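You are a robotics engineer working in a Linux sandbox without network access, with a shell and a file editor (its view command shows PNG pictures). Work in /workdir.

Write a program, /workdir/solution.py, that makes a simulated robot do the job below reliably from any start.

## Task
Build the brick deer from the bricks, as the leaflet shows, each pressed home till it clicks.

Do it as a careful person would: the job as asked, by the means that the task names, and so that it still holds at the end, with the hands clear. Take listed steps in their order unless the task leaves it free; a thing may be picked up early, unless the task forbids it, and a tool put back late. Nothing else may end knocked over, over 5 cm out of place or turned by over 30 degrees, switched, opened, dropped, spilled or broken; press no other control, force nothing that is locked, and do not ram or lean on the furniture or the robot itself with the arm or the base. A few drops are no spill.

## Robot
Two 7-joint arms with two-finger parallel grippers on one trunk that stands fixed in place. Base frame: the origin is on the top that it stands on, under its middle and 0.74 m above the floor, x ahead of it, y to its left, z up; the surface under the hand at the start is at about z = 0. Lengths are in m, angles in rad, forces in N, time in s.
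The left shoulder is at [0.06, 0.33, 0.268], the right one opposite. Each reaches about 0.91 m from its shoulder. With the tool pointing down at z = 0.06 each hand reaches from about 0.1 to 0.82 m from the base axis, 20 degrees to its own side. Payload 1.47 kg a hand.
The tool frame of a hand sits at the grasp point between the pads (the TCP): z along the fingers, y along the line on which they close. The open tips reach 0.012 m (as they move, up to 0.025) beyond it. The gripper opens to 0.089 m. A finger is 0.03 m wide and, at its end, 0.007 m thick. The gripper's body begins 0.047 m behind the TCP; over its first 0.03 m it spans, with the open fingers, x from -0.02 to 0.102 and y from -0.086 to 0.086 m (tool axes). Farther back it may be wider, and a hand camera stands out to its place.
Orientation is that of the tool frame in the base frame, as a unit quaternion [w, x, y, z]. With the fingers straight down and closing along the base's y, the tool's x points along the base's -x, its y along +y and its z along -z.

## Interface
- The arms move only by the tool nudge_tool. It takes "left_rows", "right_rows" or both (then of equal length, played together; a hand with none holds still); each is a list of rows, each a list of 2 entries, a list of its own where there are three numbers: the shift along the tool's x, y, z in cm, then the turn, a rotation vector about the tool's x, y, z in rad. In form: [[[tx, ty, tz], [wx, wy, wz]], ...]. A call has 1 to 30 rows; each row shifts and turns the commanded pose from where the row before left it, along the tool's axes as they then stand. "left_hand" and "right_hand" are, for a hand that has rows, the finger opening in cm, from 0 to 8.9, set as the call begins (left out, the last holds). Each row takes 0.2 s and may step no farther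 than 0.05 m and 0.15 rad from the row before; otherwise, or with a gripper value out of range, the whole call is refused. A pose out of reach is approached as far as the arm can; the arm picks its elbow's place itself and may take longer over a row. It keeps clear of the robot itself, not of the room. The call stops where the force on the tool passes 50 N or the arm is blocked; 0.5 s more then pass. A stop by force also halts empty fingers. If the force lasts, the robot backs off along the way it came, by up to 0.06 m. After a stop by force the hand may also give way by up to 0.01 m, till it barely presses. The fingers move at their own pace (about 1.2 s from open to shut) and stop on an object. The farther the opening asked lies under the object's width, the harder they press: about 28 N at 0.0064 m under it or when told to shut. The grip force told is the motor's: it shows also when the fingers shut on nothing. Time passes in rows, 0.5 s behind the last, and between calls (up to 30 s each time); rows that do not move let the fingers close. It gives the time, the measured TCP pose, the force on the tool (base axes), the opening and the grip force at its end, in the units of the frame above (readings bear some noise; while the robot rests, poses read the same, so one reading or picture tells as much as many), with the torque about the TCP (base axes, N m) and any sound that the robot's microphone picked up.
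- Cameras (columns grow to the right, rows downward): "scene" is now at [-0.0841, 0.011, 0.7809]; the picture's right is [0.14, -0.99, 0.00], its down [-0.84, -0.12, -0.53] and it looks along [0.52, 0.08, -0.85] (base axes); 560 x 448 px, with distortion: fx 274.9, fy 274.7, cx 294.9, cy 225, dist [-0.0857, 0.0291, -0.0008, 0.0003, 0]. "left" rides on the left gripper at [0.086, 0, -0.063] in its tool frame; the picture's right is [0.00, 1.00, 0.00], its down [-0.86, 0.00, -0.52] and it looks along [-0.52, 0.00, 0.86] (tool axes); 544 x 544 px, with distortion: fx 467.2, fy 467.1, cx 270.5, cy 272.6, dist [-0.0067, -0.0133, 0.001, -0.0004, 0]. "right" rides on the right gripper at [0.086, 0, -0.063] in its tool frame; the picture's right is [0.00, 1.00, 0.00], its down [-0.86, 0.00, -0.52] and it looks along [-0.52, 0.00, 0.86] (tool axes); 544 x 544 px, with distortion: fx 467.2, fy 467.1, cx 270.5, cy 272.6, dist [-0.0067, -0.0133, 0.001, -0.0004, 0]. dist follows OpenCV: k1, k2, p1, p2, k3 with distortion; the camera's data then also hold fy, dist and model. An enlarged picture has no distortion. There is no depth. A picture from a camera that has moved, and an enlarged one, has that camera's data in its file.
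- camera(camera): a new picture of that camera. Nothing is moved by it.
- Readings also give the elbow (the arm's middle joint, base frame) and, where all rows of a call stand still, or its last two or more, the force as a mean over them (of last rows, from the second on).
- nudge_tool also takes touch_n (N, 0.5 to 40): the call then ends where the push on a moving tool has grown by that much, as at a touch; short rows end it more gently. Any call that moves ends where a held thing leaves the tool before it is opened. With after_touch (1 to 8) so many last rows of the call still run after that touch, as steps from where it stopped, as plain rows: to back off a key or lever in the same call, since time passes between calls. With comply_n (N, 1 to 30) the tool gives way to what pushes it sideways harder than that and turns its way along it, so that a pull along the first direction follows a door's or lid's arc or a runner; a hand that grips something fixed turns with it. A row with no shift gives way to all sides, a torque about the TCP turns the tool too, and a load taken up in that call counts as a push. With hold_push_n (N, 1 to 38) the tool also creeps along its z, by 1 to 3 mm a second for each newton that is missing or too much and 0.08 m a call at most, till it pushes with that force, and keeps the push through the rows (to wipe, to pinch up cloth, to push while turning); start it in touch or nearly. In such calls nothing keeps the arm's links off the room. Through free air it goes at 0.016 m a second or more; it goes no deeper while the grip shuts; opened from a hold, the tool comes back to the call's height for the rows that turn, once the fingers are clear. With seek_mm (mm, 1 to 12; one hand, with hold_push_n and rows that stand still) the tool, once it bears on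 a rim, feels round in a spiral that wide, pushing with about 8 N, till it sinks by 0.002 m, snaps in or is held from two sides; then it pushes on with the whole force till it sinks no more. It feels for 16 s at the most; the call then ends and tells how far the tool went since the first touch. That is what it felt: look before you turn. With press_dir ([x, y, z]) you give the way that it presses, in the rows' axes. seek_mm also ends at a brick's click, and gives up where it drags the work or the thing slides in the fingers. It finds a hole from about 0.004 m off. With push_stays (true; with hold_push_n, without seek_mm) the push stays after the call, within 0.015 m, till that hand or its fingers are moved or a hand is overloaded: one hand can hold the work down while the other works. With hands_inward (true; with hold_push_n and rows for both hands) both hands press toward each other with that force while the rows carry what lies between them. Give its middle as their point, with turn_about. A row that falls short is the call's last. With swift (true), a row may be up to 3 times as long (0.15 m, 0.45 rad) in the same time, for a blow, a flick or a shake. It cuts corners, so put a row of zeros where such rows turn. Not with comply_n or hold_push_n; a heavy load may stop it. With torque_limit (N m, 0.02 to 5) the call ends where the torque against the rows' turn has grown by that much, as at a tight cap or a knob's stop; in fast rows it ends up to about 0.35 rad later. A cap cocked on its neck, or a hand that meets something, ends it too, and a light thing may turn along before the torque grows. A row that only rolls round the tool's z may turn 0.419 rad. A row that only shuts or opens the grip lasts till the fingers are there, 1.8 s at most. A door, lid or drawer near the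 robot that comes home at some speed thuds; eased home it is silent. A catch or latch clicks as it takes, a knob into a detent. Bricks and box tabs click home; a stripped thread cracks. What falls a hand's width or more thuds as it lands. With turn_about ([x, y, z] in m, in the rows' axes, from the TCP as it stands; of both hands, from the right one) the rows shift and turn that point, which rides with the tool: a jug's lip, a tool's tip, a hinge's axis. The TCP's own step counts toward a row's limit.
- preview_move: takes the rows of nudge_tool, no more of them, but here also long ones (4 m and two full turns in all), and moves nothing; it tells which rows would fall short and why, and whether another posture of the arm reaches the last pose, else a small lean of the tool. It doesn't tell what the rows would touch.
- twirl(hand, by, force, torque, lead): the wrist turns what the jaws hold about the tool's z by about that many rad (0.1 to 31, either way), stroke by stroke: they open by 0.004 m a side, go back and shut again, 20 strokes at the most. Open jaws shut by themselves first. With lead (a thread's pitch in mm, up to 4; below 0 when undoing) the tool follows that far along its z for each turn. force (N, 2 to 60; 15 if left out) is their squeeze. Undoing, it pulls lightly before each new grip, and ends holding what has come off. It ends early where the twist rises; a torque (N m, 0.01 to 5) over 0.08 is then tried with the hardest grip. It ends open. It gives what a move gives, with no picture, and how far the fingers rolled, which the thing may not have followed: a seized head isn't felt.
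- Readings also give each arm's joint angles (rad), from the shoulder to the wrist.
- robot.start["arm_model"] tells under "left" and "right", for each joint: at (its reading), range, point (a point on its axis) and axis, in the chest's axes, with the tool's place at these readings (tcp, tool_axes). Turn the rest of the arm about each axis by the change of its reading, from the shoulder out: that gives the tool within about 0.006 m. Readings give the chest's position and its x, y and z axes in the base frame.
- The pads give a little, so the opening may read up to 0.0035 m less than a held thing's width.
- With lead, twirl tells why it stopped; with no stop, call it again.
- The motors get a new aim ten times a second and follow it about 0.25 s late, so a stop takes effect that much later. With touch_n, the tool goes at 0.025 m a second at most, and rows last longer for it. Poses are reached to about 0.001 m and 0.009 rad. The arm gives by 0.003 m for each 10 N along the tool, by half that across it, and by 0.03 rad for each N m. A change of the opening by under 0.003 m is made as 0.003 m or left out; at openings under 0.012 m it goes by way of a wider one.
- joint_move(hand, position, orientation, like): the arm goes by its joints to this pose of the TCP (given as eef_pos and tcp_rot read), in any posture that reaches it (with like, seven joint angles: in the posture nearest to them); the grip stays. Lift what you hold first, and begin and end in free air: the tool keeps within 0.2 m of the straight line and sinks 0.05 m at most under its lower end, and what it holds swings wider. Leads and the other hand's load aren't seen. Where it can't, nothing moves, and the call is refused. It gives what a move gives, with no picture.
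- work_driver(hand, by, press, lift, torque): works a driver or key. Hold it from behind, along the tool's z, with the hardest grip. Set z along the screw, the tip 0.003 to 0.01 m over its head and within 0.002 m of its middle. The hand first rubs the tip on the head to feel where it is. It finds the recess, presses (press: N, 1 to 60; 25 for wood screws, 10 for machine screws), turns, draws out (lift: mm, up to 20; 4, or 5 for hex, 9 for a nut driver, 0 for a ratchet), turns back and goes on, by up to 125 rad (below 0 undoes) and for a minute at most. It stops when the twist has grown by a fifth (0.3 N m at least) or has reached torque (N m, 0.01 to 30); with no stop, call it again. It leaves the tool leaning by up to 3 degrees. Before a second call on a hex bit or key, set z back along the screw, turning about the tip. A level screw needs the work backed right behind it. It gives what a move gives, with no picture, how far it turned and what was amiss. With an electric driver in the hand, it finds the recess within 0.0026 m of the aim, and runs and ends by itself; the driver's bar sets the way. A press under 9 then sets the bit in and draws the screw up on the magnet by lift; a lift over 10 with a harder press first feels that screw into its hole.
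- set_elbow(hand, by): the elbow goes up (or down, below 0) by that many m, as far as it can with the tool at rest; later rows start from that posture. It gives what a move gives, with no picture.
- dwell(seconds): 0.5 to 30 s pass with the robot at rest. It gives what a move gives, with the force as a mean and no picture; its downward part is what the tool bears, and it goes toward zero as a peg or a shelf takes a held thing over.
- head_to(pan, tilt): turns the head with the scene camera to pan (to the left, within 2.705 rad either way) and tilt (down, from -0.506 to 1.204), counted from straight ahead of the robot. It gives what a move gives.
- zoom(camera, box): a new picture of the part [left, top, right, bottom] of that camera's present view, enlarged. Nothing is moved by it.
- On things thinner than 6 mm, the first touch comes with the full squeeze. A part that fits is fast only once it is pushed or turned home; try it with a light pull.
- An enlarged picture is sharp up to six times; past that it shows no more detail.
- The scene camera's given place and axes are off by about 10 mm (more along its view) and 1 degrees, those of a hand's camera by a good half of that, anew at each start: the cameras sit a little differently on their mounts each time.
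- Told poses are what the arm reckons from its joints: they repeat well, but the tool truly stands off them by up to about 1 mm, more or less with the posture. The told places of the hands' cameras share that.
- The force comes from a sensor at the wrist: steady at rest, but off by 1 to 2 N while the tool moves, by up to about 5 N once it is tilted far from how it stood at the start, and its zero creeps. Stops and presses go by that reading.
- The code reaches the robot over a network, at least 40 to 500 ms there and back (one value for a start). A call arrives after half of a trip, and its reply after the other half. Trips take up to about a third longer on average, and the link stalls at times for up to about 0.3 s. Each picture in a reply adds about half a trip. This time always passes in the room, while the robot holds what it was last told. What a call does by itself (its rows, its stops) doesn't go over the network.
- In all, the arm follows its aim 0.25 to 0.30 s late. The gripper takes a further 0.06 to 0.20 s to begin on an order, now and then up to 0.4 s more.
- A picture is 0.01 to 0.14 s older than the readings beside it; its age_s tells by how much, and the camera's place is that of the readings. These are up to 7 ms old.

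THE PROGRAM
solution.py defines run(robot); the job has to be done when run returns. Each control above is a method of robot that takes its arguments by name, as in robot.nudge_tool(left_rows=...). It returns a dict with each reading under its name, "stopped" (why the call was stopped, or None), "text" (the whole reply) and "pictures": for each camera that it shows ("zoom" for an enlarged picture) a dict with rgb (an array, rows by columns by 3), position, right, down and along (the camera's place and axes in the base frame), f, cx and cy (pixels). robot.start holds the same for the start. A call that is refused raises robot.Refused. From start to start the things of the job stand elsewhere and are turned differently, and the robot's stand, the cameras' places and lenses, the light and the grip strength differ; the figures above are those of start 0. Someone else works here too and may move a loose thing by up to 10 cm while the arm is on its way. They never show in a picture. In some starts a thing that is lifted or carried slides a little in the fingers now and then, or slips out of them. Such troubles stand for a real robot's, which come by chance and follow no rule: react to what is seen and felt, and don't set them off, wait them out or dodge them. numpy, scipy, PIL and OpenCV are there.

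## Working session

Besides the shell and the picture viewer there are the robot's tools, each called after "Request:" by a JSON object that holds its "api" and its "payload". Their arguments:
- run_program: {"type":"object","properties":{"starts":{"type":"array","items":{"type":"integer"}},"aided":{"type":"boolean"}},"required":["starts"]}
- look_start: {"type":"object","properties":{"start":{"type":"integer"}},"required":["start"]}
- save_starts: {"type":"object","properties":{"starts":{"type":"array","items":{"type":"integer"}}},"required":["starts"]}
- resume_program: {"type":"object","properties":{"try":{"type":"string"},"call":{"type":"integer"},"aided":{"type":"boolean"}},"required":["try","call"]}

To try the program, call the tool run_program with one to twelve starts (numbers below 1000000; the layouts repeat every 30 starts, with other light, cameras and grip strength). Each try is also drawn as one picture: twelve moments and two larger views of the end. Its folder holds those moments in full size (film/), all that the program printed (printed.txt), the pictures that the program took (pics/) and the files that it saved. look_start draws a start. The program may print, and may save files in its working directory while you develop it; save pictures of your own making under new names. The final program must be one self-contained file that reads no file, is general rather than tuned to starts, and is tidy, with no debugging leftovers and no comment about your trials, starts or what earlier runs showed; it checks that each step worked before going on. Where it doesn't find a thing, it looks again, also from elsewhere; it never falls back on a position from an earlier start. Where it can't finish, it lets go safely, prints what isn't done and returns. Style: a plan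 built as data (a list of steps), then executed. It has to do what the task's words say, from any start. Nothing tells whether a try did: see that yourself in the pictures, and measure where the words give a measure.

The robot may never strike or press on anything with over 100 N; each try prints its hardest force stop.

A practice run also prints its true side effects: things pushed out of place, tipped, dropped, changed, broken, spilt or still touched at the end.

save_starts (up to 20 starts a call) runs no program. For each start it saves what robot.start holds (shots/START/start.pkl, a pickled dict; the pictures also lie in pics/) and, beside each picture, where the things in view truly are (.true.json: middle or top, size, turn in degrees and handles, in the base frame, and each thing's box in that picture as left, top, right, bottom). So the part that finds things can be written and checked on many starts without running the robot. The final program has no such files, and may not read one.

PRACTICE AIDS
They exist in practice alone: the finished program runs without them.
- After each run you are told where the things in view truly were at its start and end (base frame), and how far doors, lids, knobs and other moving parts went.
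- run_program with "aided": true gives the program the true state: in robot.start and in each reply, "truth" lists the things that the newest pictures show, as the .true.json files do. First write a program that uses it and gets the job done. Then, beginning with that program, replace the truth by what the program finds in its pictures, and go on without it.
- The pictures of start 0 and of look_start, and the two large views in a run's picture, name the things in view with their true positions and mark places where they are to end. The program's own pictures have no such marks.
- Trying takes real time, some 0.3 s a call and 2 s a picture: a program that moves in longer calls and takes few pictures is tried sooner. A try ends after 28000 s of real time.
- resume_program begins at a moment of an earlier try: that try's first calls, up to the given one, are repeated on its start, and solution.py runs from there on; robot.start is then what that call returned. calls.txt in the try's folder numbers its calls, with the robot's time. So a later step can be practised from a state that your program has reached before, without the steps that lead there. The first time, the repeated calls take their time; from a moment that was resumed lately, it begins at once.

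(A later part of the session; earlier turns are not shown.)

```bash
cd /workdir && cat src/50_room.py src/60_table.py src/65_lookout.py
```

```text
# ---------------------------------------------------------------- finding the leaflet, the wall, the cup and the base

# The leaflet's frame stands on the table under its middle, with x towards the wall.
LEAFLET = Solid([(-0.0945, 0), (0.0965, 0), (0.055, 0.263)], 0.416, spacing=0.008)
SHEET = pose((-0.0945, 0, 0), (0, 0.5169, 0))
SHEET_GREENS = [(0.148, 0.218), (0.048, 0.207), (-0.052, 0.205), (-0.149, 0.203), (0.151, 0.117), (-0.037, 0.033),
                (-0.117, 0.055), (-0.15, 0.07), (-0.15, 0.024)]
WALL_BEHIND_LEAFLET = 0.11


def on_sheet(places):
    return apply(SHEET, np.c_[np.zeros(len(places)), places])


def flat_grid(frame, xs, ys, yaws):
    turns = np.array([flat(0, 0, yaw) for yaw in yaws])
    frames = np.tile(turns, (len(xs) * len(ys), 1, 1))
    frames[:, :2, 3] = np.repeat(list(itertools.product(xs, ys)), len(yaws), 0)
    return frame @ frames


def spread(frames, points):
    return points @ frames[:, :3, :3].transpose(0, 2, 1) + frames[:, None, :3, 3]


def edge_scores(view, frames, points, tangents):
    """How well each placing of an outline lies on the picture's edges, from -1 to 1; hidden parts count as 0."""
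    placed = spread(frames, points)
    pixels = view.project(placed)
    strength = view.edge_strength(pixels, view.normals(placed, tangents @ frames[:, :3, :3].transpose(0, 2, 1)))
    return ((strength - 2) / (strength + 2) * view.clear(pixels)).mean(1)


def find_leaflet(view):
    """The leaflet's pose by its print, its green pictures and its border, and its score."""
    grey = view.smooth.mean(2)
    printed = cv2.GaussianBlur(np.minimum(view.slope / (cv2.blur(grey, (9, 9)) + 10), 0.15), (0, 0), 3)
    paper = cv2.GaussianBlur(cv2.dilate(grey, np.ones((3, 3))), (0, 0), 2) / np.median(grey[~view.blocked])
    inked = np.minimum(printed / 0.08, 1) * np.clip(paper, 0, 1) - 0.4
    green = np.clip(cv2.GaussianBlur(np.clip(view.greenness(), 0, 0.1), (0, 0), 2.5) / 0.04, 0, 1)
    inked, green = (np.float32(layer * ~view.blocked) for layer in (inked, green))
    inside = on_sheet(list(itertools.product(np.linspace(-0.185, 0.185, 8), np.linspace(0.025, 0.27, 5))))
    around = on_sheet([(y, z) for y in np.linspace(-0.2, 0.2, 5) for z in (-0.045, 0.34)]
                      + [(y, z) for y in (-0.25, 0.25) for z in np.linspace(0.02, 0.28, 4)])

    def likeness(frames):
        return (sample(inked, view.project(spread(frames, inside))).mean(1)
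                - 0.5 * sample(inked, view.project(spread(frames, around))).mean(1)
                + 0.4 * sample(green, view.project(spread(frames, on_sheet(SHEET_GREENS)))).mean(1))

    frames = flat_grid(np.eye(4), np.arange(-0.2, 0.95, 0.03), np.arange(-0.75, 0.76, 0.03), np.arange(42) * np.pi / 21)
    frames = frames[(unit(frames[:, :3, 3]) * frames[:, :3, 0]).sum(1) > 0.3]
    scores = np.concatenate([likeness(part) for part in np.array_split(frames, 8)])
    return settle_leaflet(view, frames[scores.argmax()], 0.18, likeness)


def settle_leaflet(view, frame, turn, likeness=lambda frames: 0):
    """Searches about a pose for the one whose border lies best on the edges; gives it and its score."""
    for share in (1, 0.25):
        lines = outline(view, [Body(LEAFLET, np.eye(4))], frame)
        front = np.flatnonzero(np.abs(apply(inverse(SHEET), lines.points)[:, 0]) < 0.002)[::2]
        if len(front) < 10:
            return frame, 0.0
        shifts = share * np.linspace(-0.036, 0.036, 25)
        frames = flat_grid(frame, shifts, shifts, share * np.linspace(-turn, turn, 15))
        scores = likeness(frames) + edge_scores(view, frames, lines.points[front], lines.tangents[front])
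        frame = frames[scores.argmax()]
    return frame, scores.max()


def find_wall(view, leaflet):
    """The foot of the wall behind the leaflet; it runs as the table's front edge and its ends do."""
    along = np.linspace(-0.5, 0.5, 60)[:, None]
    front = flat_grid(np.eye(4), np.arange(-0.9, -0.6, 0.003), [0], [0])
    ends = [flat_grid(np.eye(4), [-0.35], side * np.arange(0.48, 0.84, 0.003), [np.pi / 2]) for side in (-1, 1)]

    def straightness(turn):
        return sum(edge_scores(view, leaflet @ flat(0, 0, turn) @ frames, along * (0, length, 0),
                               np.tile((0, 1.0, 0), (len(along), 1))).max()
                   for frames, length in ((front, 1.1), (ends[0], 0.7), (ends[1], 0.7)))

    turn = max(np.radians(np.arange(-16, 16.1, 0.5)), key=straightness)
    return leaflet @ flat(0, 0, turn) @ pose((WALL_BEHIND_LEAFLET, 0, 0))


def table_tint(view, bare):
    """The camera's colour cast, taken from the grey table."""
    colour = np.median(view.rgb[bare], axis=0) + 1
    return colour / colour.mean()


def find_cups(view, allowed):
    """The places of yellow things that are bigger than a brick."""
    red, green, blue = np.moveaxis(view.smooth, -1, 0)
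    yellow = allowed & (green > 2.2 * blue + 10) & (red > green) & (red < 1.6 * green)
    places = [view.ground(blob.mean(0), 0.055) for blob in blobs(yellow, 40)]
    return [flat(x, y, 0) for x, y, _ in places]


def find_base(view, allowed):
    """A rough pose of the green base plate and whether the view shows all of it, or None."""
    green = cv2.morphologyEx(np.uint8(allowed & (view.greenness() > 0.07)), cv2.MORPH_OPEN, np.ones((3, 3)))
    parts = [view.ground(blob, PLATE)[:, :2] for blob in blobs(green, 30)]
    if not parts:
        return None
    points = np.vstack([part for part in parts if np.linalg.norm(part.mean(0) - parts[0].mean(0)) < 0.13])
    (x, y), sides, angle = cv2.minAreaRect(np.float32(1000 * points))
    if max(sides) < 50:
        return None
    whole = 148 < max(sides) < 180 and 86 < min(sides) < 115
    return flat(x / 1000, y / 1000, np.radians(angle + 90 * (sides[1] > sides[0]))), whole


def mount_correction(sightings, frame):
    """How a hand's camera sits off its told place, from the told poses and the base as seen from each of them.

    Also gives the base's pose, and the worst misfit in units of what is to be expected.
    """

    def errors(values):
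        correction, base = pose(values[:3], values[3:6]), frame @ flat(*values[6:])
        result = [values[:3] / (0.007, 0.007, 0.012), values[3:6] / 0.012]
        for told, seen in sightings:
            off = inverse(base) @ told @ correction @ seen
            result += [off[:3, 3] / 0.001, turn_of(off) / 0.005]
        return np.concatenate(result)

    solved = least_squares(errors, np.zeros(9), x_scale=0.01)
    return pose(solved.x[:3], solved.x[3:6]), frame @ flat(*solved.x[6:]), np.abs(solved.fun[6:]).max()
# ---------------------------------------------------------------- what is known of the table

CELL = 0.02
TRAVEL_MARGIN = 0.025
CUP = block(0.08, 0.08, 0.1, spacing=0.05)
Loose = namedtuple("Loose", "kind pose distance")


def body_of(brick):
    return Body(KINDS[brick.kind].solid, brick.pose)


def middle_of(brick):
    return apply(brick.pose, KINDS[brick.kind].solid.middle)


class Table:
    """Where things are, and how much each cell of the table's top is worth a look."""

    def __init__(self, rig, leaflet, wall, cups):
        self.rig, self.leaflet, self.cups = rig, leaflet, cups
        beside = min(-apply(inverse(wall), arm.shoulder)[0] for arm in rig.arms)
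        self.wall = wall @ pose((max(0.135 - beside, 0), 0, 0))
        self.base, self.over_work = None, False
        rig.table = self  #dev
        self.built, self.loose, self.fallen = [], [], set()
        cells = apply(wall, list(itertools.product(np.arange(-0.81, 0, CELL), np.arange(-0.57, 0.58, CELL), [0])))
        reach = np.min([np.linalg.norm((cells - arm.shoulder)[:, :2], axis=1) for arm in rig.arms], axis=0)
        self.cells = cells[self.covers(cells) & (reach < 0.95) & (cells[:, 0] > -0.1)]
        self.interest = np.full(len(self.cells), 0.3)
        self.patience = np.ones(len(self.cells))

    def covers(self, points):
        """Which of these points lie on the part of the table where bricks can be."""
        local = apply(inverse(self.wall), points)
        return (local[..., 0] < -0.03) & (local[..., 0] > -0.82) & (np.abs(local[..., 1]) < 0.58)

    def near(self, point, radius):
        return np.linalg.norm(self.cells[:, :2] - point[:2], axis=1) < radius

    def heed(self, point, radius, worth):
        """Makes the cells about a point more worth a look."""
        self.interest[self.near(point, radius)] += worth

    def at_base(self, point):
        """Whether a brick with its middle here may lie on the base plate or lean on it."""
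        return (np.abs(apply(inverse(self.base), point)[:2]) < BASE.high[:2] + 0.035).all()

    def placings(self, point, yaws):
        """The solids and poses that a brick seen about here, with edges in these directions, may have."""
        frames = [flat(point[0], point[1], yaw + quarter * np.pi / 2) for quarter in range(4) for yaw in yaws]
        result = [(solid, frame) for solid, symmetry in SHAPES.items() for frame in frames[:len(frames) // symmetry]]
        for kind in filter(self.steps_for, sorted(self.fallen)):
            lying = [rest for yaw in yaws for rest in lying_poses(kind, point, yaw)]
            lying += [raised(rest, BASE_TOP) for rest in lying if self.at_base(point)]
            result += [(KINDS[kind].solid, rest) for rest in lying if not lies_flat(rest)]
        return result

    def work(self):
        """The base plate and what stands on it, in the plate's frame."""
        return [Body(BASE, np.eye(4))] + self.built

    def standing(self):
        return [] if self.base is None else moved(self.base, self.work())

    def ledges(self):
        """For each height at which built bricks have free studs, the tops of these studs."""
        tops = np.vstack([apply(body.pose, body.solid.studs) for body in self.work()]) + (0, 0, STUD_HEIGHT)
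        free = np.all([box_distance(box_around(body, 0), tops + (0, 0, 0.001)) > 0 for body in self.work()], axis=0)
        levels = np.round(tops[:, 2] / PLATE) * free
        return [apply(self.base, tops[levels == level]) for level in np.unique(levels[levels > 2])]

    def furniture(self):
        """The leaflet, the cups and the post, for what they hide from a camera."""
        return [Body(LEAFLET, self.leaflet), FOOT, BRACKET] + [Body(CUP, cup) for cup in self.cups]

    def links(self, arm, joints):
        """Balls that cover what a hand's camera can see of the robot, apart from its own fingers."""
        partner = self.rig.other(arm)
        return np.vstack([POLE, arm.cover(joints, 0.012)[:18], partner.cover(partner.joints, 0.012)])

    def steps_for(self, kind):
        """The steps that are still to be done with this kind of brick."""
        return [step for step in PLAN[len(self.built):] if step.kind == kind]

    def known(self, kind):
        return [brick for brick in self.loose if brick.kind == kind]

    def wants(self, kind):
        """Whether a brick of this kind has to be looked for; if one has fallen, all of them have to be known."""
        return len(self.known(kind)) < (len(self.steps_for(kind)) if kind in self.fallen else 1)

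    def forget(self, brick):
        self.loose = [known for known in self.loose if known is not brick]

    @contextmanager
    def lacking(self, brick):
        """Takes a loose brick as gone, for planning what comes after it is picked up."""
        loose = self.loose
        self.forget(brick)
        try:
            yield
        finally:
            self.loose = loose

    def mistrust(self, brick, radius, worth=1.0):
        """Forgets a loose brick, to look for it anew about where it seemed to be."""
        self.forget(brick)
        self.heed(middle_of(brick), radius, worth)

    def doubt(self, kind):
        """After a search in vain: the brick may have fallen over, or have been taken for something else."""
        self.fallen.add(kind)
        self.interest[self.patience < 0.2] += 0.2
        self.patience[:] = 1
        for brick in [brick for brick in self.loose if len(self.known(brick.kind)) > len(self.steps_for(brick.kind))]:
            self.mistrust(brick, 0.03)

    def space(self, arm, opening, held=None, margin=0.001, without=None, other=None):
        """What an arm must keep clear of; the other arm is taken as parked unless its posture is given."""
        boxes = POST_BOXES + [Box(self.leaflet @ SHEET @ pose((0.06, 0, 0.1485)), (0.06, 0.21, 0.1485), 0.015),
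                              Box(self.wall @ pose((0.5, 0, 0.5)), (0.5, 2, 1), 0.0)]
        boxes += [box_around(Body(CUP, cup), 0.02) for cup in self.cups]
        boxes += [box_around(body, margin) for body in self.standing()]
        if margin >= TRAVEL_MARGIN:
            boxes.append(Box(np.eye(4), (2, 2, 0.02), margin))
            boxes += [box_around(body_of(brick), 0.01) for brick in self.loose if middle_of(brick)[2] > 0.018]
        else:
            boxes += [box_around(body_of(brick), margin) for brick in self.loose if brick is not without]
        partner = self.rig.other(arm)
        cover = partner.cover(partner.parked() if other is None else other, 0.012)
        return Space(arm, boxes, np.vstack([POLE, cover]), opening, held)
# ---------------------------------------------------------------- moving about and looking

VIEW_YAWS = np.arange(8) * np.pi / 4
PLUMB = 0.54
LYING_BASE = (0.004, 0.004, 0.0004, 0.002, 0.002, 0.03)
SEARCH_VIEWS = 14


def travel(table, arm, joints):
    """Takes an arm to a posture through free air, after parking the other one."""
    partner = table.rig.other(arm)
    legs = [(arm, joints)]
    if np.abs(partner.joints - partner.parked()).max() > 0.4:
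        legs.insert(0, (partner, partner.parked()))
    for mover, goal in legs:
        space = table.space(mover, mover.opening, mover.held, TRAVEL_MARGIN, other=table.rig.other(mover).joints)
        for attempt in range(6):
            route = space.route(mover.joints, goal, attempt)
            if route is not None and all(table.rig.swing(mover, posture) for posture in route):
                break
        else:
            mover.shunned.append(goal)
            raise Setback(f"there is no clear way for the {mover.name} arm")
        log("  travel", mover.name, len(route), np.abs(mover.joints - goal).max().round(2), space.clearance(np.array([mover.joints, goal])))  #dev


def scene_view(rig):
    """The scene camera's picture, with its colour cast removed and the robot blocked out."""
    picture = rig.picture("scene")
    plain = View(picture)
    ahead = (np.abs(plain.ground(plain.pixels())[..., :2] - (0.3, 0)) < (0.15, 0.2)).all(-1)
    view = View(picture, tint=table_tint(plain, ahead))
    view.blocked = view.mask(balls=np.vstack([POLE] + [arm.cover(arm.joints, 0.015) for arm in rig.arms]))
    return view


def look_over_room(rig):
    """Raises both arms out of the scene camera's way, and finds the leaflet, the wall and the cup."""
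    for arm in rig.arms:
        rig.swing(arm, arm.parked())
    view = scene_view(rig)
    leaflet, score = find_leaflet(view)
< truncated lines 304-323 >
...okout:
    """Looks for things and keeps what is known of the table up to date."""

    def __init__(self, rig, table):
        self.rig, self.table = rig, table

    def look(self, arm, box=None):
        view = self.rig.look(arm, box)
        bodies = fingers(arm.tool, arm.opening) + self.table.furniture()
        view.blocked = grown(view.mask(bodies, self.table.links(arm, arm.joints)), 5)
        if arm.held is not None:
            view.blocked |= grown(view.mask(moved(arm.tool, [arm.held])), 20)
        return view

    def open_top(self, view):
        return self.table.covers(view.ground(view.pixels())) & ~view.blocked

    def vantage(self, arms, aims, distances, points, weights, leans=(PLUMB, 0.2), avoid=()):
        """Moves one of the arms to where its camera sees most of the weighted points; gives that arm."""
        options = []
        for arm in arms:
            goals = np.array([arm.facing(*way) for way in itertools.product(aims, distances, VIEW_YAWS, leans)])
            goals = goals[np.linalg.norm(arm.wrists(goals), axis=1) < WRIST_REACH - 0.02]
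            hidden = arm.camera(np.eye(4)).mask(fingers(np.eye(4), arm.opening) + [arm.held] * bool(arm.held))

            def worth(tool, arm=arm, hidden=hidden):
                camera = arm.camera(tool)
                pixels = camera.project(points)
                columns, rows = np.clip(pixels, 0, camera.shape - 1).astype(int).T
                shown = camera.shows(pixels, 35) & ~hidden[rows, columns]
                novelty = min([gap(tool, used)[1] / 2 for used in avoid] + [1]) + 0.05
                return weights * shown * sharpness(np.linalg.norm(points - camera.eye, axis=1)) * novelty

            goals = goals[np.argsort([-worth(goal).sum() for goal in goals])[:90]]
            joints, which = arm.postures(goals, (0.0, 0.5, -0.5))
            if not len(which):
                continue
            free = self.table.space(arm, arm.opening, arm.held, TRAVEL_MARGIN).clearance(joints) > 0.02
            handicaps = np.exp(-0.04 * arm.effort(arm.joints, joints) - 0.15 * arm.strain(joints)) * free
            for goal in np.unique(which[free])[:40]:
                best = np.argmax(handicaps * (which == goal))
                camera = arm.camera(goals[goal])
                blocked = hidden_by(self.table.furniture() + self.table.standing(), camera.eye, points)
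                blocked |= camera.meets(self.table.links(arm, joints[best])[:-len(hand_balls(0)) - len(LINK_BALLS)],
                                        points - camera.eye)
                options.append((worth(goals[goal])[~blocked].sum() * handicaps[best], arm, joints[best]))
        for gain, arm, joints in sorted(options, key=lambda option: -option[0])[:1]:
            if gain > 0:
                travel(self.table, arm, joints)
                return arm
        raise Setback("there is no place to look from")

    def take_hints(self, view):
        """Takes the base's rough pose, and where else something lies, from the scene camera."""
        table = self.table
        view.blocked |= grown(view.mask(table.furniture()), 3)
        allowed = self.open_top(view)
        base = find_base(view, allowed)
        if base is not None:
            table.base = base[0] if table.base is None else nearest([base[0], base[0] @ flat(0, 0, np.pi)], table.base)
            allowed &= ~grown(view.mask(table.standing()), 3)
        pixels = view.project(table.cells)
        marked = sample(np.float32(grown(sharp_edges(view) & allowed, 3)), pixels)
        table.interest = np.where(sample(np.float32(allowed), pixels) > 0.5, 0.03 + 2 * marked, 0.3)
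        return base is not None

    def green_misfit(self, view, base):
        """The area (cm2) in which the view's green and the base's pose disagree; green that is covered counts less."""
        scale = view.scale(base[:3, 3])
        margin = 0.004 * scale + 0.008 * view.f
        plate = view.mask([Body(BASE, base)])
        judged = self.open_top(view) & ~grown(view.mask(moved(base, self.table.built)), margin)
        judged &= ~view.mask([Body(LEAFLET, self.table.leaflet @ pose((-0.025, y, 0))) for y in (-0.025, 0.025)])
        green = cv2.morphologyEx(np.uint8(view.greenness() > 0.07), cv2.MORPH_OPEN, np.ones((3, 3))) > 0
        covered = ~grown(~plate, margin) & ~grown(green, margin)
        wrong = (green & ~grown(plate, margin)) + (0.1 if self.table.fallen else 0.2) * covered
        return wrong[judged].sum() / (0.01 * scale) ** 2

    def fit_base(self, view, freedom=LYING_BASE, depths=(0.0,)):
        """Finds the base, with what stands on it, in a view that shows all of it; gives the fit or None.

        depths: how much farther than the camera's place suggests the base may seem to be.
        """
        table = self.table
        rough = find_base(view, self.open_top(view))
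        if rough is None or not rough[1]:
            return None
        turns = [rough[0], rough[0] @ flat(0, 0, np.pi)]
        turns = turns if len(table.built) % 2 or len(table.built) > 5 else [nearest(turns, table.base)]
        guesses = [pose(depth * unit(turn[:3, 3] - view.eye)) @ turn for turn in turns for depth in depths]
        level = freedom[:3] + (0.0001, 0.0001, 0.03)
        found = max((fit(view, table.work(), guess, level, 0.005) for guess in guesses), key=merit)
        for _ in range(2):
            found = fit(view, table.work(), found.pose, freedom, 0.001)
        log("  base fit", p6(found.pose), round(found.support, 2), round(self.green_misfit(view, found.pose), 1))  #dev
        return found if found.support > 0.35 and self.green_misfit(view, found.pose) < 4 else None

    def face_base(self, arms, avoid=()):
        corners = apply(self.table.base, BASE.corners * (1.15, 1.25, 0) + (0, 0, 0.011))
        return self.vantage(arms, [self.table.base[:3, 3]], (0.27, 0.33, 0.42, 0.52), corners, 1.0, (0.0, 0.9), avoid)

    def faces(self, arm, body):
        """Whether a hand's camera has a brick of the work before it."""
        camera = arm.camera(arm.tool)
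        corners = apply(body.pose, body.solid.corners)
        covered = hidden_by(fingers(arm.tool, arm.opening), camera.eye, corners)
        return (camera.shows(camera.project(corners)) & ~covered).mean() > 0.4 and gap(camera.pose, body.pose)[0] < 0.3

    def face_brick(self, body, avoid):
        middle = apply(body.pose, body.solid.middle)
        about = middle + 1.4 * (apply(body.pose, body.solid.corners) - middle)
        return self.vantage(self.rig.arms, [middle], (0.2, 0.27), about, 1.0, (0.0, 0.9), avoid)

    def park(self):
        for arm in self.rig.arms:
            if np.abs(arm.joints - arm.parked()).max() > 0.4:
                travel(self.table, arm, arm.parked())

    def spot_base(self, view=None):
        """Looks for the base with the scene camera."""
        self.park()
        if self.take_hints(view or scene_view(self.rig)):
            return
        for pan in (0.0, -0.6, 0.6):
            self.rig.move("head_to", pan=pan, tilt=1.0)
            if self.take_hints(scene_view(self.rig)):
                return
        raise Setback("the base plate is not to be seen")

    def calibrate(self, arm):
        """Finds how the hand's camera sits and what its colour cast is, from three views of the base."""
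        sightings, tools = [], []
        for _ in range(8):
            self.face_base([arm], tools[-2:])
            tools.append(arm.tool)
            if len(tools) == 1:
                view = self.look(arm)
                arm.tint = table_tint(view, self.open_top(view))
            view = self.look(arm)
            found = self.fit_base(view, (0.005, 0.005, 0.008, 0.02, 0.02, 0.03), np.linspace(-0.036, 0.036, 13))
            if found is None:
                self.spot_base()
                continue
            sightings = sightings[-2:] + [(view.told, inverse(view.pose) @ found.pose)]
            self.table.base = levelled(found.pose)
            if len(sightings) == 3:
                correction, base, misfit = mount_correction(sightings, self.table.base)
                log("calibrated", arm.name, p6(correction), p6(base), round(misfit, 1), arm.tint)  #dev
                if misfit < 4:
                    arm.correction, self.table.base = correction, base
                    return
        raise Setback(f"the {arm.name} hand's camera could not be calibrated")

    def study_leaflet(self):
        """Looks at the leaflet from near by, to keep clear of it by a small margin."""
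        table = self.table
        border = on_sheet(list(itertools.product((-0.225, 0, 0.225), (-0.01, 0.15, 0.31))))
        border = apply(table.leaflet, border - (0.04, 0, 0) + (0, 0, 0.02))
        arm = self.vantage(self.rig.arms, [border.mean(0)], (0.45, 0.52, 0.6), border, 1.0, (-0.3, 0.0, PLUMB, 1.0))
        view = self.rig.look(arm)
        view.blocked = grown(view.mask(fingers(arm.tool, arm.opening), table.links(arm, arm.joints)), 5)
        leaflet, score = settle_leaflet(view, table.leaflet, 0.08)
        log("leaflet", p6(leaflet), score)  #dev
        if score > 0.3:
            table.leaflet = leaflet

    def locate_base(self):
        """Finds the base again after it was moved."""
        for _ in range(3):
            found = self.fit_base(self.look(self.face_base(self.rig.arms)))
            if found is not None:
                self.table.base = levelled(found.pose)
                return
            self.spot_base()
        raise Setback("the base plate could not be found again")

    def recheck(self, view, brick, bare):
        """Fits a brick again near where it was; gives it, or None if it is not there."""
        solid = KINDS[brick.kind].solid
        covers = self.table.standing() + [body_of(other) for other in self.table.loose if other is not brick]
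        found = fit_lying(view, solid, brick.pose, 0.004, covers)
        body = Body(solid, found.pose)
        background = table_colour(view, view.mask([body]), bare) if convincing(found) else None
        if background is None or KINDS[brick.kind].colour not in colours_of(view, body, background):
            return None
        return Loose(brick.kind, found.pose, np.linalg.norm(found.pose[:3, 3] - view.eye))

    def bare_top(self, view):
        """The pixels that look onto the table beside the work."""
        margin = 0.003 * view.scale(self.table.base[:3, 3]) + 2
        return self.open_top(view) & ~grown(view.mask(self.table.standing()), margin)

    def survey(self, arm):
        """Takes a picture and notes the loose bricks in it; gives the view."""
        table = self.table
        view = self.look(arm)
        misfit = self.green_misfit(view, table.base)
        if misfit > 4:
            log("  green misfit", misfit)  #dev
            raise BaseMoved("the base plate is not where it was")
        bare = self.bare_top(view)
        found, left = find_bricks(view, table, bare, off_green(view, table) & bool(table.fallen))
        allowed = self.open_top(view) & ~view.mask(table.standing()[1:])
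        fresh = [Loose(kind, seen.pose, np.linalg.norm(seen.pose[:3, 3] - view.eye)) for kind, seen in found]
        for blob in left:
            view.puzzling[blob[:, 1], blob[:, 0]] = True
        pixels = view.project(table.cells)
        distances = np.linalg.norm(table.cells - view.eye, axis=1)
        shown = sample(np.float32(~grown(~allowed, 4)), pixels) > 0.5
        doubtful = sample(np.float32(grown(view.puzzling, 8)), pixels) > 0.5
        table.interest[shown] *= 1 - sharpness(distances[shown])
        table.interest[doubtful] = np.maximum(table.interest, table.patience)[doubtful]
        table.patience[doubtful & shown] *= 0.4
        kept = [self.reconcile(view, allowed, bare, brick, fresh) for brick in table.loose]
        table.loose = [brick for brick in kept if brick is not None] + fresh
        log("  survey", arm.name, len(found), len(left), "known", len(table.loose), "green", round(misfit, 1))  #dev
        return view

    def reconcile(self, view, allowed, bare, brick, fresh):
        """What is to be kept of a known brick after a new view; removes poorer sightings of it from fresh."""
        middle = middle_of(brick)
        distance = np.linalg.norm(middle - view.eye)
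        poorer = distance > max(0.3, 1.3 * brick.distance)
        for i, other in enumerate(fresh):
            if np.linalg.norm(middle_of(other) - middle) < 0.018:
                if poorer:
                    del fresh[i]
                return brick if poorer else None
        pixels = np.round(view.project(apply(brick.pose, KINDS[brick.kind].solid.corners))).astype(int)
        inside = view.mask([body_of(brick)])
        if not view.shows(pixels).all() or allowed[inside].mean() < 0.7:
            return brick
        if view.puzzling[inside].mean() > 0.15:
            return brick if distance > 0.3 else self.recheck(view, brick, bare)
        again = self.recheck(view, brick, bare)
        if again is None:
            log("  gone", brick.kind, p6(brick.pose))  #dev
            self.table.heed(middle, 0.13, 0.5)
        return again

    def search_work(self, kind):
        """Looks from two sides whether a fallen brick has stayed on top of the work."""
        table, tools = self.table, []
        tops = np.vstack(table.ledges()) + (0, 0, 0.003)
        about = (tops[:, None] + (0.025 * circle(4) + (0, 0, BRICK))).reshape(-1, 3)
        for _ in range(2):
            arm = self.vantage(self.rig.arms, [tops.mean(0)], (0.22, 0.28), np.vstack([tops, about]), 1.0, avoid=tools)
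            tools.append(arm.tool)
            view = self.survey(arm)
            frame = find_perched(view, table, kind) if table.wants(kind) else None
            brick = None if frame is None else self.recheck(view, Loose(kind, frame, 0.25), self.bare_top(view))
            table.loose += [brick] * (brick is not None)
            if not table.wants(kind):
                return

    def search(self, kind):
        """Looks about for bricks of this kind; for one that has fallen, on the work too, and from nearer."""
        table = self.table
        fallen, tools = kind in table.fallen, []
        for count in range(SEARCH_VIEWS):
            if table.wants(kind) and fallen and table.built and count == (0 if table.over_work else SEARCH_VIEWS // 2):
                table.over_work = False
                self.search_work(kind)
            if not table.wants(kind):
                return
            aims = table.cells[CHANCE.choice(len(table.cells), 10, p=table.interest / table.interest.sum())]
            distances = (0.23,) if fallen and count % 2 == 0 else (0.25, 0.42)
            tops = table.cells + (0, 0, 0.011)
            arm = self.vantage(self.rig.arms, aims, distances, tops, table.interest, avoid=tools[3:][-3:])
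            tools.append(arm.tool)
            self.survey(arm)
        if not table.known(kind):
            table.doubt(kind)
            raise Setback(f"no {kind} is to be found")
```

```bash
cd /workdir && cat src/70_moves.py; cat devlog.py; cat rp.py
```

```text
# ---------------------------------------------------------------- choosing grips and postures

FINGER_HALF = 0.015
PRESSING_DEPTH, FULL_DEPTH = 0.0112, 0.045
TIP_OVER_TABLE = 0.0014
HOVER = 0.06
ROOMY, SNUG = 0.018, 0.008
LEAST_ROOM = 0.003
LEANS = (-0.55, -0.4, -0.25, 0.0, 0.25, 0.5, 0.75, 1.0, 1.15, 1.25)

# tool: its pose in the brick's frame; face: the one that the brick is to be laid on, or None if it is to be pressed.
Grip = namedtuple("Grip", "tool width face cost")
Approach = namedtuple("Approach", "goal joints cost")
Take = namedtuple("Take", "arm brick grip opening approach")


def laying_lean(tool, face):
    """The lean of a tool, given in a brick's frame, that turns a face down as far as it can; and what is left over."""
    x, _, z = face @ tool[:3, :3]
    wanted = np.arctan2(-x, z)
    lean = np.clip(wanted, LEANS[0], LEANS[-1])
    return lean, abs(wanted - lean)


def finger_place(solid, tool, axis, floors, depth, offsets):
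    """Where, from a tool's pose in the middle of a brick, the fingertips cover most of two opposite faces, and how much.

    floors: for each pose of the brick that counts, the tool's lean and the table's depth under the brick's middle.
    """
    back = inverse(tool)
    tips = np.full(len(offsets), apply(back, solid.corners)[:, 2].min() + depth)
    for lean, below in floors:
        room = below - TIP_OVER_TABLE + offsets * np.sin(lean) - FINGER_HALF * abs(np.sin(lean))
        tips = np.minimum(tips, room / np.cos(lean))
    x, _, z = apply(back, solid.points).T
    covered = np.maximum(tips[:, None] - z, 0) * (np.abs(x - offsets[:, None]) < FINGER_HALF)
    along = solid.points[:, axis]
    cover = np.minimum(covered @ (along < along.min() + 0.0003), covered @ (along > along.max() - 0.0003))
    best = np.argmax(cover * (1 - 12 * np.abs(offsets)))
    return pose((offsets[best], 0, tips[best])), cover[best]


def grips(brick, face, floor):
    """The grips on a loose brick with which it can be laid on a face; with no face, those to press it home with."""
    solid, middle = KINDS[brick.kind].solid, middle_of(brick)
    result = []
    for axis, side, lean in itertools.product(range(3), (1, -1), LEANS if face else [0.0]):
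        way = side * brick.pose[:3, axis]
        tool = inverse(brick.pose) @ downward(middle, np.arctan2(way[1], way[0]) + np.pi / 2, lean)
        width = np.ptp(solid.hull @ tool[:3, 1]).round(4)
        if abs(way[2]) > 0.72 or width > 0.07 or (face or BOTTOM)[axis]:
            continue
        later, left_over = laying_lean(tool, face or BOTTOM)
        falls_upright = 0.7 * np.arctan(solid.size[abs(1 - axis)] / solid.size[2] / 1.2)
        if left_over > (falls_upright if face == BOTTOM else 0.05):
            continue
        lowest = (apply(inverse(tool), solid.hull) @ (-np.sin(later), 0, np.cos(later))).max()
        depth, offsets = (FULL_DEPTH, np.linspace(-0.04, 0.04, 21)) if face else (PRESSING_DEPTH, np.zeros(1))
        tips, cover = finger_place(solid, tool, axis, [(lean, middle[2] - floor), (later, lowest)], depth, offsets)
        if cover > 0.002:
            cost = (abs(lean) + abs(later)) / 2 + 2 * left_over + 3 * abs(way[2]) + (0.015 / cover if face else 0)
            result.append(Grip(tool @ tips @ pose((0, 0, -finger_reach(width))), width, face, cost))
    return result


def width_of(held):
    return np.ptp(apply(held.pose, held.solid.hull)[:, 1])


def just_over(goal):
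    return raised(goal, 0.024)


def hover_over(goal):
    return just_over(goal) @ pose((0, 0, -HOVER))


def approaches(space, goals):
    """For each goal, the best posture over it from which the tool can glide down to it, or None."""
    arm, goals = space.arm, np.array(goals)
    result = [None] * len(goals)
    joints, which = arm.postures(goals)
    if not len(which):
        return result
    strain = arm.strain(joints)
    joints, low = space.glide(joints, just_over(goals[which]))
    joints[low > 0], high = space.glide(joints[low > 0], hover_over(goals[which[low > 0]]))
    room = low.copy()
    room[low > 0] = np.minimum(low[low > 0], high)
    costs = np.maximum(strain, arm.strain(joints)) + 100 * np.maximum(0.022 - room, 0)
    for i in np.argsort(-costs):
        if room[i] > LEAST_ROOM:
            result[which[i]] = Approach(goals[which[i]], joints[i], costs[i])
    return result


def cheapest(options):
    return min(filter(None, options), key=lambda option: option.cost, default=None)


def to_press(brick):
    return [None] if lies_flat(brick.pose) else []


def lying_face(brick):
    kind = KINDS[brick.kind]
    return min((BOTTOM,) + kind.halfway + kind.rests, key=lambda face: brick.pose[2, :3] @ face)


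def floors_for(brick):
    """The heights that the fingertips may go down to, each with its cost; a tilted or raised brick lies on something."""
    if lies_flat(brick.pose):
        return [(0.0, 0.0)]
    lowest = apply(brick.pose, body_of(brick).solid.hull)[:, 2].min()
    propped = lowest > 0.003 or brick.pose[2, :3] @ lying_face(brick) > -0.99
    return [(0.0, 2.0 * propped), (max(lowest, BASE_TOP) + 0.001, 0.5)]


def to_right(brick):
    return [BOTTOM]


def to_turn_halfway(brick):
    halfway = KINDS[brick.kind].halfway
    return [] if lying_face(brick) in halfway + (BOTTOM,) else halfway


def to_shift(brick):
    return [] if lying_face(brick) == BOTTOM else [lying_face(brick)]


class Planner:
    """Chooses the arm, the grip and the postures with which a brick is taken and put."""

    def __init__(self, rig, table):
        self.rig, self.table = rig, table

    def takes(self, bricks, faces):
        """The ways in which one of these loose bricks can be taken, the best first; faces(brick) tells what for."""
        table, result = self.table, []
        for brick, arm in itertools.product(bricks, self.rig.arms):
            options = [grip._replace(cost=grip.cost + extra) for face in faces(brick) for floor, extra in floors_for(brick)
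                       for grip in grips(brick, face, floor)]
            for width in {grip.width for grip in options}:
                left = [grip for grip in options if grip.width == width]
                for spare, extra in ((ROOMY, 0.0), (SNUG, 1.0)):
                    space = table.space(arm, width + spare, without=brick)
                    found = approaches(space, [brick.pose @ grip.tool for grip in left])
                    result += [Take(arm, brick, grip, width + spare, way._replace(cost=way.cost + extra + grip.cost))
                               for grip, way in zip(left, found) if way]
                    left = [grip for grip, way in zip(left, found) if not way]
        return sorted(result, key=lambda take: take.approach.cost)

    def seating(self, arm, step, tool, width):
        """The best way to bring a step's brick to its seat, given the tool's pose in the brick's frame."""
        seats = alike(step.kind, self.table.base @ seat_of(step))
        return cheapest(approaches(self.table.space(arm, width + SNUG), [seat @ tool for seat in seats]))

    def direct(self, step, bricks):
        """The best way to take one of these bricks so that the same hand can press it home, or None."""
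        best, lowest = None, np.inf
        for take in self.takes(bricks, to_press):
            if take.approach.cost >= lowest:
                break
            way = self.seating(take.arm, step, take.grip.tool, take.grip.width)
            if way is not None:
                solid = KINDS[step.kind].solid
                cost = take.approach.cost + way.cost + (take.grip.width > solid.size[:2].min() + 0.002)
                cost += 0.05 * take.arm.effort(take.approach.joints, way.joints)
                if cost < lowest:
                    best, lowest = take, cost
        return best

    def spots(self):
        """Free places on the table, those first that have been seen well and are handy for both arms."""
        table = self.table
        cells = table.cells[::3]
        boxes = table.space(self.rig.arms[0], 0).boxes
        free = np.min([box_distance(box, cells + (0, 0, 0.01)) for box in boxes], 0)
        beside = np.linalg.norm(cells - table.base[:3, 3], axis=1)
        reaches = np.array([np.linalg.norm((cells - arm.shoulder)[:, :2], axis=1) for arm in self.rig.arms])
        unsure = np.array([min(table.interest[table.near(cell, 0.05)].max(), 1) for cell in cells])
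        costs = np.abs(reaches - 0.48).max(0) + 3 * np.maximum(0.08 - free, 0) + 2 * np.maximum(0.2 - beside, 0) + unsure
        chosen = []
        for i in np.argsort(costs):
            if free[i] > 0.035 and all(np.linalg.norm(cells[i] - other) > 0.06 for other in chosen) and len(chosen) < 10:
                chosen.append(cells[i])
        return chosen

    def layings(self, arm, kind, held, face):
        """The ways to lay a held brick on a face, the best first, each with the brick as it will then lie."""
        space = self.table.space(arm, width_of(held) + ROOMY, held)
        lean = laying_lean(inverse(held.pose), face)[0]
        over = pose(-apply(held.pose, held.solid.middle)) @ held.pose
        found = []
        for rank, spot in enumerate(self.spots()):
            places = [grounded(held.solid, downward(spot, yaw, lean) @ over) for yaw in VIEW_YAWS]
            ways = filter(None, approaches(space, [place @ inverse(held.pose) for place in places]))
            found += [way._replace(cost=way.cost + 0.15 * rank) for way in sorted(ways, key=lambda way: way.cost)[:3]]
        return [(way, Loose(kind, resting(held.solid, way.goal @ held.pose, face), 0.25))
                for way in sorted(found, key=lambda way: way.cost)]

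    def helpful(self, layings):
        """The first of these layings after which the brick can be taken on towards its seat, or None."""
        for way, brick in layings:
            if lies_flat(brick.pose):
                if self.direct(self.table.steps_for(brick.kind)[0], [brick]):
                    return way, brick
            elif self.takes([brick], to_right) or self.takes([brick], to_turn_halfway):
                return way, brick
        return None

    def relay(self, bricks, useful):
        """A way to take one of these bricks so that it has useful layings, or None."""
        for faces in (to_right, to_turn_halfway, to_shift):
            for take in self.takes(bricks, faces)[:6]:
                held = Body(KINDS[take.brick.kind].solid, inverse(take.grip.tool))
                with self.table.lacking(take.brick):
                    if useful(self.layings(take.arm, take.brick.kind, held, take.grip.face)):
                        return take
        return None

    def choose(self, step):
        """What to take next for a step: a brick for its seat, one to lay down better, or one that is in the way."""
        table = self.table
        bricks = table.known(step.kind)
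        bricks = [brick for brick in bricks if table.at_base(middle_of(brick)) and not lies_flat(brick.pose)] or bricks
        places = [middle_of(brick) for brick in bricks] + [(table.base @ seat_of(step))[:3, 3]]
        beside = [other for other in table.loose if table.steps_for(other.kind)
                  and any(0 < np.linalg.norm(middle_of(other) - place) < 0.09 for place in places)]
        take = (self.direct(step, bricks) or self.relay(bricks, self.helpful) or self.relay(beside, self.helpful)
                or self.relay(bricks, bool))
        if take is None:
            for brick in bricks:
                table.mistrust(brick, 0.04)
            raise Setback(f"no hand can reach a {step.kind}")
        return take
import time, os
np.set_printoptions(precision=4, suppress=True, linewidth=200)
LOG = []
PICS = [3]
def p6(T): return np.r_[T[:3, 3] * 1000, np.degrees(turn_of(T))].round(2)
def log(*a):
    if not LOG: LOG.append(open('log.txt' if __name__ != 'dev' else '/tmp/log.txt', 'w'))
    print(*a, file=LOG[0], flush=True)
import pickle
SOLIDS = {k: v.solid for k, v in KINDS.items()}
def name_of(solid): return [k for k, v in SOLIDS.items() if v is solid][0]
def dump(rig):
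    t = getattr(rig, 'table', None)
    if t is None or not LOG or __name__ == 'dev': return
    rig.shots = getattr(rig, 'shots', 0) + 1
    st = dict(call=rig.calls, arms=[{k: getattr(a, k) for k in 'tool joints opening force correction tint mount'.split()} for a in rig.arms],
              held=[a.held and (name_of(a.held.solid), a.held.pose) for a in rig.arms], built=len(t.built), fallen=set(t.fallen), loose=[tuple(b) for b in t.loose],
              table={k: getattr(t, k) for k in 'leaflet wall cups base'.split()}, cells=np.float32(t.cells) if rig.shots == 1 else None, interest=np.float16(t.interest))
    with open('states.pkl', 'ab') as f: pickle.dump(st, f)
def restore(rig, st, cells):
    t = Table(rig, st['table']['leaflet'], st['table']['wall'], st['table']['cups']); t.__dict__.update(st['table'])
    t.fallen = set(st.get('fallen', ()))
    t.cells, t.interest, t.patience = np.float64(cells), np.float64(st['interest']) + 1e-6, np.ones(len(cells))
    t.built = [Body(KINDS[s.kind].solid, seat_of(s)) for s in PLAN[:st['built']]]; t.loose = [Loose(*b) for b in st['loose']]
    for a, d, h in zip(rig.arms, st['arms'], st['held']):
        a.__dict__.update(d); a.held = h and Body(SOLIDS[h[0]], h[1])
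    return t
from dv import *
import dev
class R:
    class Refused(Exception): pass
class Run:
    def __init__(self,d):
        self.d=d=glob.glob('runs/'+d+'*')[0] if not d.startswith('runs') else d; self.s=int(d.split('start')[1].split('_')[0]); self.st=[]
        with open(d+'/states.pkl','rb') as f:
            try:
                while 1: self.st.append(pickle.load(f))
            except EOFError: pass
        self.fs=sorted(glob.glob(d+'/pics/*.png'),key=lambda f:int(f.split('/')[-1].split('_')[0]))[-len(self.st):]
        k=self.s if os.path.exists(f'shots/{self.s}') else self.s%30
        self.start=start(k)
    def index(self,call): return int(np.argmin([abs(s['call']-call) for s in self.st]))
    def at(self,i):
        r=R(); r.start=self.start; rig=Rig(r); t=restore(rig,self.st[i],self.st[0]['cells']); lo=Lookout(rig,t); b=Builder(rig,t,lo)
        pic=load(self.fs[i]); rig.picture=lambda *a,**k: pic
        arm=min(rig.arms,key=lambda a:np.linalg.norm((a.tool@a.mount)[:3,3]-pic['position']))
        b.carried=arm.held and name_of(arm.held.solid)
        return rig,t,lo,b,arm,View(pic,arm.correction,arm.tint)
```

```bash
cd /workdir && sed -n 1,250p src/80_builder.py
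```

```text
# ---------------------------------------------------------------- seeing a held brick and its seat

CLOSE_UP = (80, 120, 460, 500)
TILTED = (0.002, 0.001, 0.003, 0.003, 0.06, 0.02)


def slid_poses(view, arm, covers):
    """The likeliest poses for a held brick that may have slid and turned between the fingers."""
    best = []
    for depth, tilt in itertools.product(np.arange(-0.003, 0.013, 0.003), np.arange(-0.32, 0.33, 0.08)):
        middle = arm.tool @ pose((0, 0, depth), (0, tilt, 0))
        lines = outline(view, [arm.held], middle, covers)
        if len(lines.points) > 24:
            frames = flat_grid(middle, np.linspace(-0.018, 0.018, 73), np.linspace(-0.0015, 0.0015, 5), [0])
            scores = edge_scores(view, frames, lines.points[::2], lines.tangents[::2])
            best.append((scores.max(), frames[scores.argmax()]))
    return [frame for _, frame in sorted(best, key=lambda pair: -pair[0])[:5]]


def see_held(view, arm, thorough):
    """The held brick as the view shows it, in the tool's frame; a tilt too slight to be sure of is left out."""
    covers = fingers(arm.tool, arm.opening)
    found = fit(view, [arm.held], arm.tool, TILTED, 0.002, covers)
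    if thorough or found.support < 0.42:
        others = [fit(view, [arm.held], frame, TILTED, NEAR_EDGE, covers) for frame in slid_poses(view, arm, covers)]
        found = max([found] + [other for other in others if clearly_better(other, found)], key=merit)
    change = inverse(arm.tool) @ found.pose
    log("  held", p6(change), round(found.support, 2))  #dev
    if found.support < 0.3:
        raise Setback("the brick is not to be made out in the hand")
    corners = apply(arm.held.pose, arm.held.solid.corners)
    if abs(turn_of(change)[1]) * np.ptp(corners[:, 0]) < 0.001:
        shift = apply(change, corners.mean(0)) - corners.mean(0)
        change = inverse(arm.tool) @ fit(view, [arm.held], arm.tool @ pose(shift), LEVEL, NEAR_EDGE, covers).pose
    return Body(arm.held.solid, change @ arm.held.pose)


def level_move(planned, seen):
    """The move over the table that takes a brick from where it was expected to where it is seen.

    None if what is seen is something else, or lies on another face.
    """
    if seen.kind != planned.kind or np.linalg.norm(middle_of(seen) - middle_of(planned)) > 0.012:
        return None
    change = nearest(alike(seen.kind, seen.pose), planned.pose) @ inverse(planned.pose)
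    turn = flat(0, 0, yaw_of(change))
    shift = middle_of(seen) - apply(turn, middle_of(planned))
    slack = 1 if lies_flat(planned.pose) else 2
    if gap(turn, change)[1] > 0.15 * slack or abs(shift[2]) > 0.004 * slack or abs(yaw_of(change)) > 0.5:
        return None
    return pose(shift * (1, 1, 0)) @ turn


def see_work(view, arm, table, step, reach):
    """Fits the bricks about a step's seat, and corrects the base's pose by them; gives the fit."""
    seat = seat_of(step)
    upper = [body for body in moved(inverse(seat), table.work()) if body.pose[2, 3] + body.solid.high[2] > -0.022]
    covers = fingers(arm.tool, arm.opening) + (moved(arm.tool, [arm.held]) if arm.held else [])
    found = fit(view, upper, table.base @ seat, LEVEL, reach, covers)
    log("  seat", p6(inverse(table.base @ seat) @ found.pose)[[0, 1, 2, 5]], round(found.support, 2))  #dev
    if found.support < 0.35:
        raise BaseMoved("the work is not where it was")
    table.base = found.pose @ inverse(seat)
    return found


# ---------------------------------------------------------------- building

GUARD = 5
SIGHTING_HEIGHT = 0.009
LAST_HEIGHT = 0.0054
MOUTH_HEIGHT = 0.00375
JAM_HEIGHT = 0.0024
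CLICK_HEIGHT = 0.0016
# The first go is set off on purpose: resting on top of the studs tells the seat's height exactly.
OFFSETS = [(0, 0.0025, 0), (0, 0, 0), (0, 0, 0), (0.0007, 0, 0), (-0.0007, 0, 0), (0, 0.0007, 0), (0, -0.0007, 0)]
LIGHT_PUSH, GRIP_LIMIT, FINGERTIP_LIMIT = 5, 23, 42
TRIES = 16


class Builder:
    """Takes bricks and presses them home.

    kind: that of the brick in the hand; face: the one to lay it on, or None while the grip is good for pressing.
    """

    def __init__(self, rig, table, lookout):
        self.rig, self.table, self.lookout = rig, table, lookout
        self.planner = Planner(rig, table)
        self.base_lost = False
        self.kind = self.face = self.descent = None
        self.clicked = self.firmed = False
        self.doubts = self.balks = 0

    def holder(self):
        return next((arm for arm in self.rig.arms if arm.held is not None), None)

    def creep(self, arm, goal):
        """Moves the tool in a straight line, ready to stop at a touch."""
        self.descent = self.descent or (arm, arm.tool)
        if self.rig.glide(arm, goal, step=0.02, touch_n=GUARD)["stopped"]:
            log("  creep stopped", arm.force, p6(inverse(goal) @ arm.tool))  #dev
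            raise Setback(f"the {arm.name} hand was stopped on its way down")

    def rise(self):
        """Takes the hand that has crept down among the bricks straight up, and back to where it came from."""
        (arm, hover), self.descent = self.descent, None
        height = (hover @ pose((0, 0, HOVER)) - arm.tool)[2, 3]
        if height > 0.001:
            self.rig.glide(arm, raised(arm.tool, height), step=0.012, rest=0)
        self.rig.glide(arm, hover, rest=0)

    def check_way(self, arm, space, goals):
        joints = arm.joints[None]
        for goal in goals:
            joints, room = space.glide(joints, goal[None])
            if room[0] < 0.001:
                raise Setback("the way down is not clear")

    def holds(self, arm):
        return arm.opening > 0.5 * width_of(arm.held)

    def check_hold(self, arm):
        if not self.holds(arm):
            raise Setback(f"the brick is not in the {arm.name} hand")

    def close_in(self, take):
        """Brings the open hand down round a loose brick, looking at it on the way; gives the brick and the tool's goal."""
        table, arm, planned = self.table, take.arm, take.brick
        self.lookout.survey(arm)
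        brick = next((brick for brick in table.loose if level_move(planned, brick) is not None), None)
        if brick is None:
            raise Setback(f"the {planned.kind} is not where it was")
        goal = level_move(planned, brick) @ take.approach.goal
        self.check_way(arm, table.space(arm, take.opening, without=brick), [just_over(goal), goal])
        self.creep(arm, just_over(goal))
        view = self.lookout.look(arm, CLOSE_UP if take.grip.face is None else None)
        seen = self.lookout.recheck(view, brick, self.lookout.bare_top(view)) or (None if lies_flat(brick.pose) else brick)
        move = seen and level_move(planned, seen)
        if move is None:
            table.mistrust(brick, 0.13, 0.6)
            raise Setback(f"the {planned.kind} is not where it was")
        log("  moved by", p6(inverse(goal) @ move @ take.approach.goal)[[0, 1, 5]], "from survey", p6(inverse(planned.pose) @ move @ planned.pose)[[0, 1, 5]])  #dev
        goal = move @ take.approach.goal
        if gap(arm.tool, just_over(goal))[0] > 0.002:
            self.creep(arm, just_over(goal))
        self.creep(arm, goal)
        return brick, goal

    def take(self, take):
        """Grips a loose brick and lifts it."""
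        rig, table, arm = self.rig, self.table, take.arm
        log(" take", take.brick.kind, arm.name, p6(take.brick.pose), lying_face(take.brick), "to", take.grip.face, "lean", laying_lean(take.approach.goal, BOTTOM)[0].round(2), round(take.grip.width, 3), round(take.approach.cost, 2))  #dev
        rig.set_fingers(arm, take.opening)
        travel(table, arm, take.approach.joints)
        brick, goal = self.close_in(take)
        rig.set_fingers(arm, 0.0)
        table.forget(brick)
        off = inverse(goal) @ arm.tool
        log("  gripped", arm.opening, p6(off), arm.force)  #dev
        grip = take.grip.tool @ pose(off[:3, 3] * (1, 0, 1), turn_of(off) * (0, 1, 0))
        arm.held = Body(KINDS[brick.kind].solid, inverse(grip))
        self.kind, self.face, self.balks = brick.kind, take.grip.face, 0
        if abs(arm.opening - take.grip.width) > 0.0045:
            self.face = self.face or BOTTOM
        self.check_hold(arm)
        self.rise()
        self.check_hold(arm)

    def home(self, arm, step):
        """The tool's pose with the held brick in its seat."""
        seat = nearest(alike(step.kind, self.table.base @ seat_of(step)), arm.tool @ arm.held.pose)
        return seat @ inverse(arm.held.pose)

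    def sight(self, arm, step, height=None):
        """Looks at the held brick and its seat together; gives the tool's pose with the brick in its seat.

        A picture is unsure along the line of sight only; the brick's height over its seat, if known, settles that.
        """
        self.check_hold(arm)
        view = self.rig.look(arm, CLOSE_UP)
        arm.held = see_held(view, arm, False)
        found = see_work(view, arm, self.table, step, 0.004)
        if height is not None:
            ray = apply(found.pose, np.average(found.outline.points, 0, found.agrees)) - view.eye
            error = (arm.tool - self.home(arm, step))[2, 3] - height
            log("  settle", (1000 * error).round(2), (ray @ arm.tool[:3, :3] / ray[2]).round(2))  #dev
            self.table.base = pose(ray * error / ray[2]) @ self.table.base
        return self.home(arm, step)

    def line_up(self, arm, step):
        """Brings the held brick to a little over its studs; gives the tool's pose with the brick in its seat."""
        home = self.home(arm, step)
        for _ in range(4):
            self.creep(arm, raised(home, SIGHTING_HEIGHT))
            before, home = home, self.sight(arm, step)
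            if gap(before, home)[0] < 0.002 and gap(before, home)[1] < 0.02:
                return home
        raise Setback("the brick does not keep still over its seat")

    def steady(self, arm, goal):
        """Brings the held brick to a near place more exactly than one move does; the tool keeps its tilt."""
        for count, gain in enumerate((0.8, 0.7, 0.6, 0.6)):
            shift = ((goal - arm.tool) @ arm.held.pose)[:3, 3]
            turn = turn_of(goal @ inverse(arm.tool)) * (0, 0, 1)
            log("  at", (1000 * shift).round(2), np.degrees(turn[2]).round(2))  #dev
            if count and np.linalg.norm(shift[:2]) + abs(turn[2]) * arm.held.solid.size[0] / 2 < 0.00055:
                break
            self.rig.shift(arm, shift * (gain, gain, 0.9), turn * gain)

    def touch(self, arm, zero):
        """Comes straight down until the tool bears on something."""
        start = arm.tool
        for _ in range(9):
            if (arm.force - zero)[2] > 1.5:
                return
            self.rig.shift(arm, (start - arm.tool)[:3, 3] * (0.5, 0.5, 0) - (0, 0, 0.0011))
        raise Setback(f"there is nothing under the {arm.name} hand")

    def ease(self, arm, lead, lift=0.0):
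        """Takes back the push that has built up since the arm had this lead."""
        change = lead - arm.lead()
        self.rig.shift(arm, change[:3] + (0, 0, lift), change[3:])

    def press(self, arm, zero, allowed):
        """Presses harder and harder, without pushing sideways, until the force is what allowed() gives."""
        start = arm.tool
        for _ in range(24):
            load, limit = arm.force - zero, allowed()
            log("   press", load, p6(inverse(start) @ arm.tool), limit)  #dev
            if load[2] > limit - 1 or (start - arm.tool)[2, 3] > 0.006:
                break
            self.rig.bear(arm, start[:3, 3], (-load[0], -load[1], min(6, 2 + limit - load[2])))
        self.table.base = pose((arm.tool - start)[:3, 3] * (1, 1, 0)) @ self.table.base

    def seat(self, arm, step):
        """Feels the held brick onto its studs and presses it down; tells whether it clicked home.

        A brick that rests on the studs, or jams just after it has entered, is lifted and set on anew.
        """
        rig = self.rig
        home = self.line_up(arm, step)
        zero, top, clicks, jams = arm.force, -np.inf, rig.sounds["click"], 0

        def height():
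            return arm.tool[2, 3] - top + STUD_HEIGHT

        def allowed():
            nonlocal clicks
            if height() > CLICK_HEIGHT:
```

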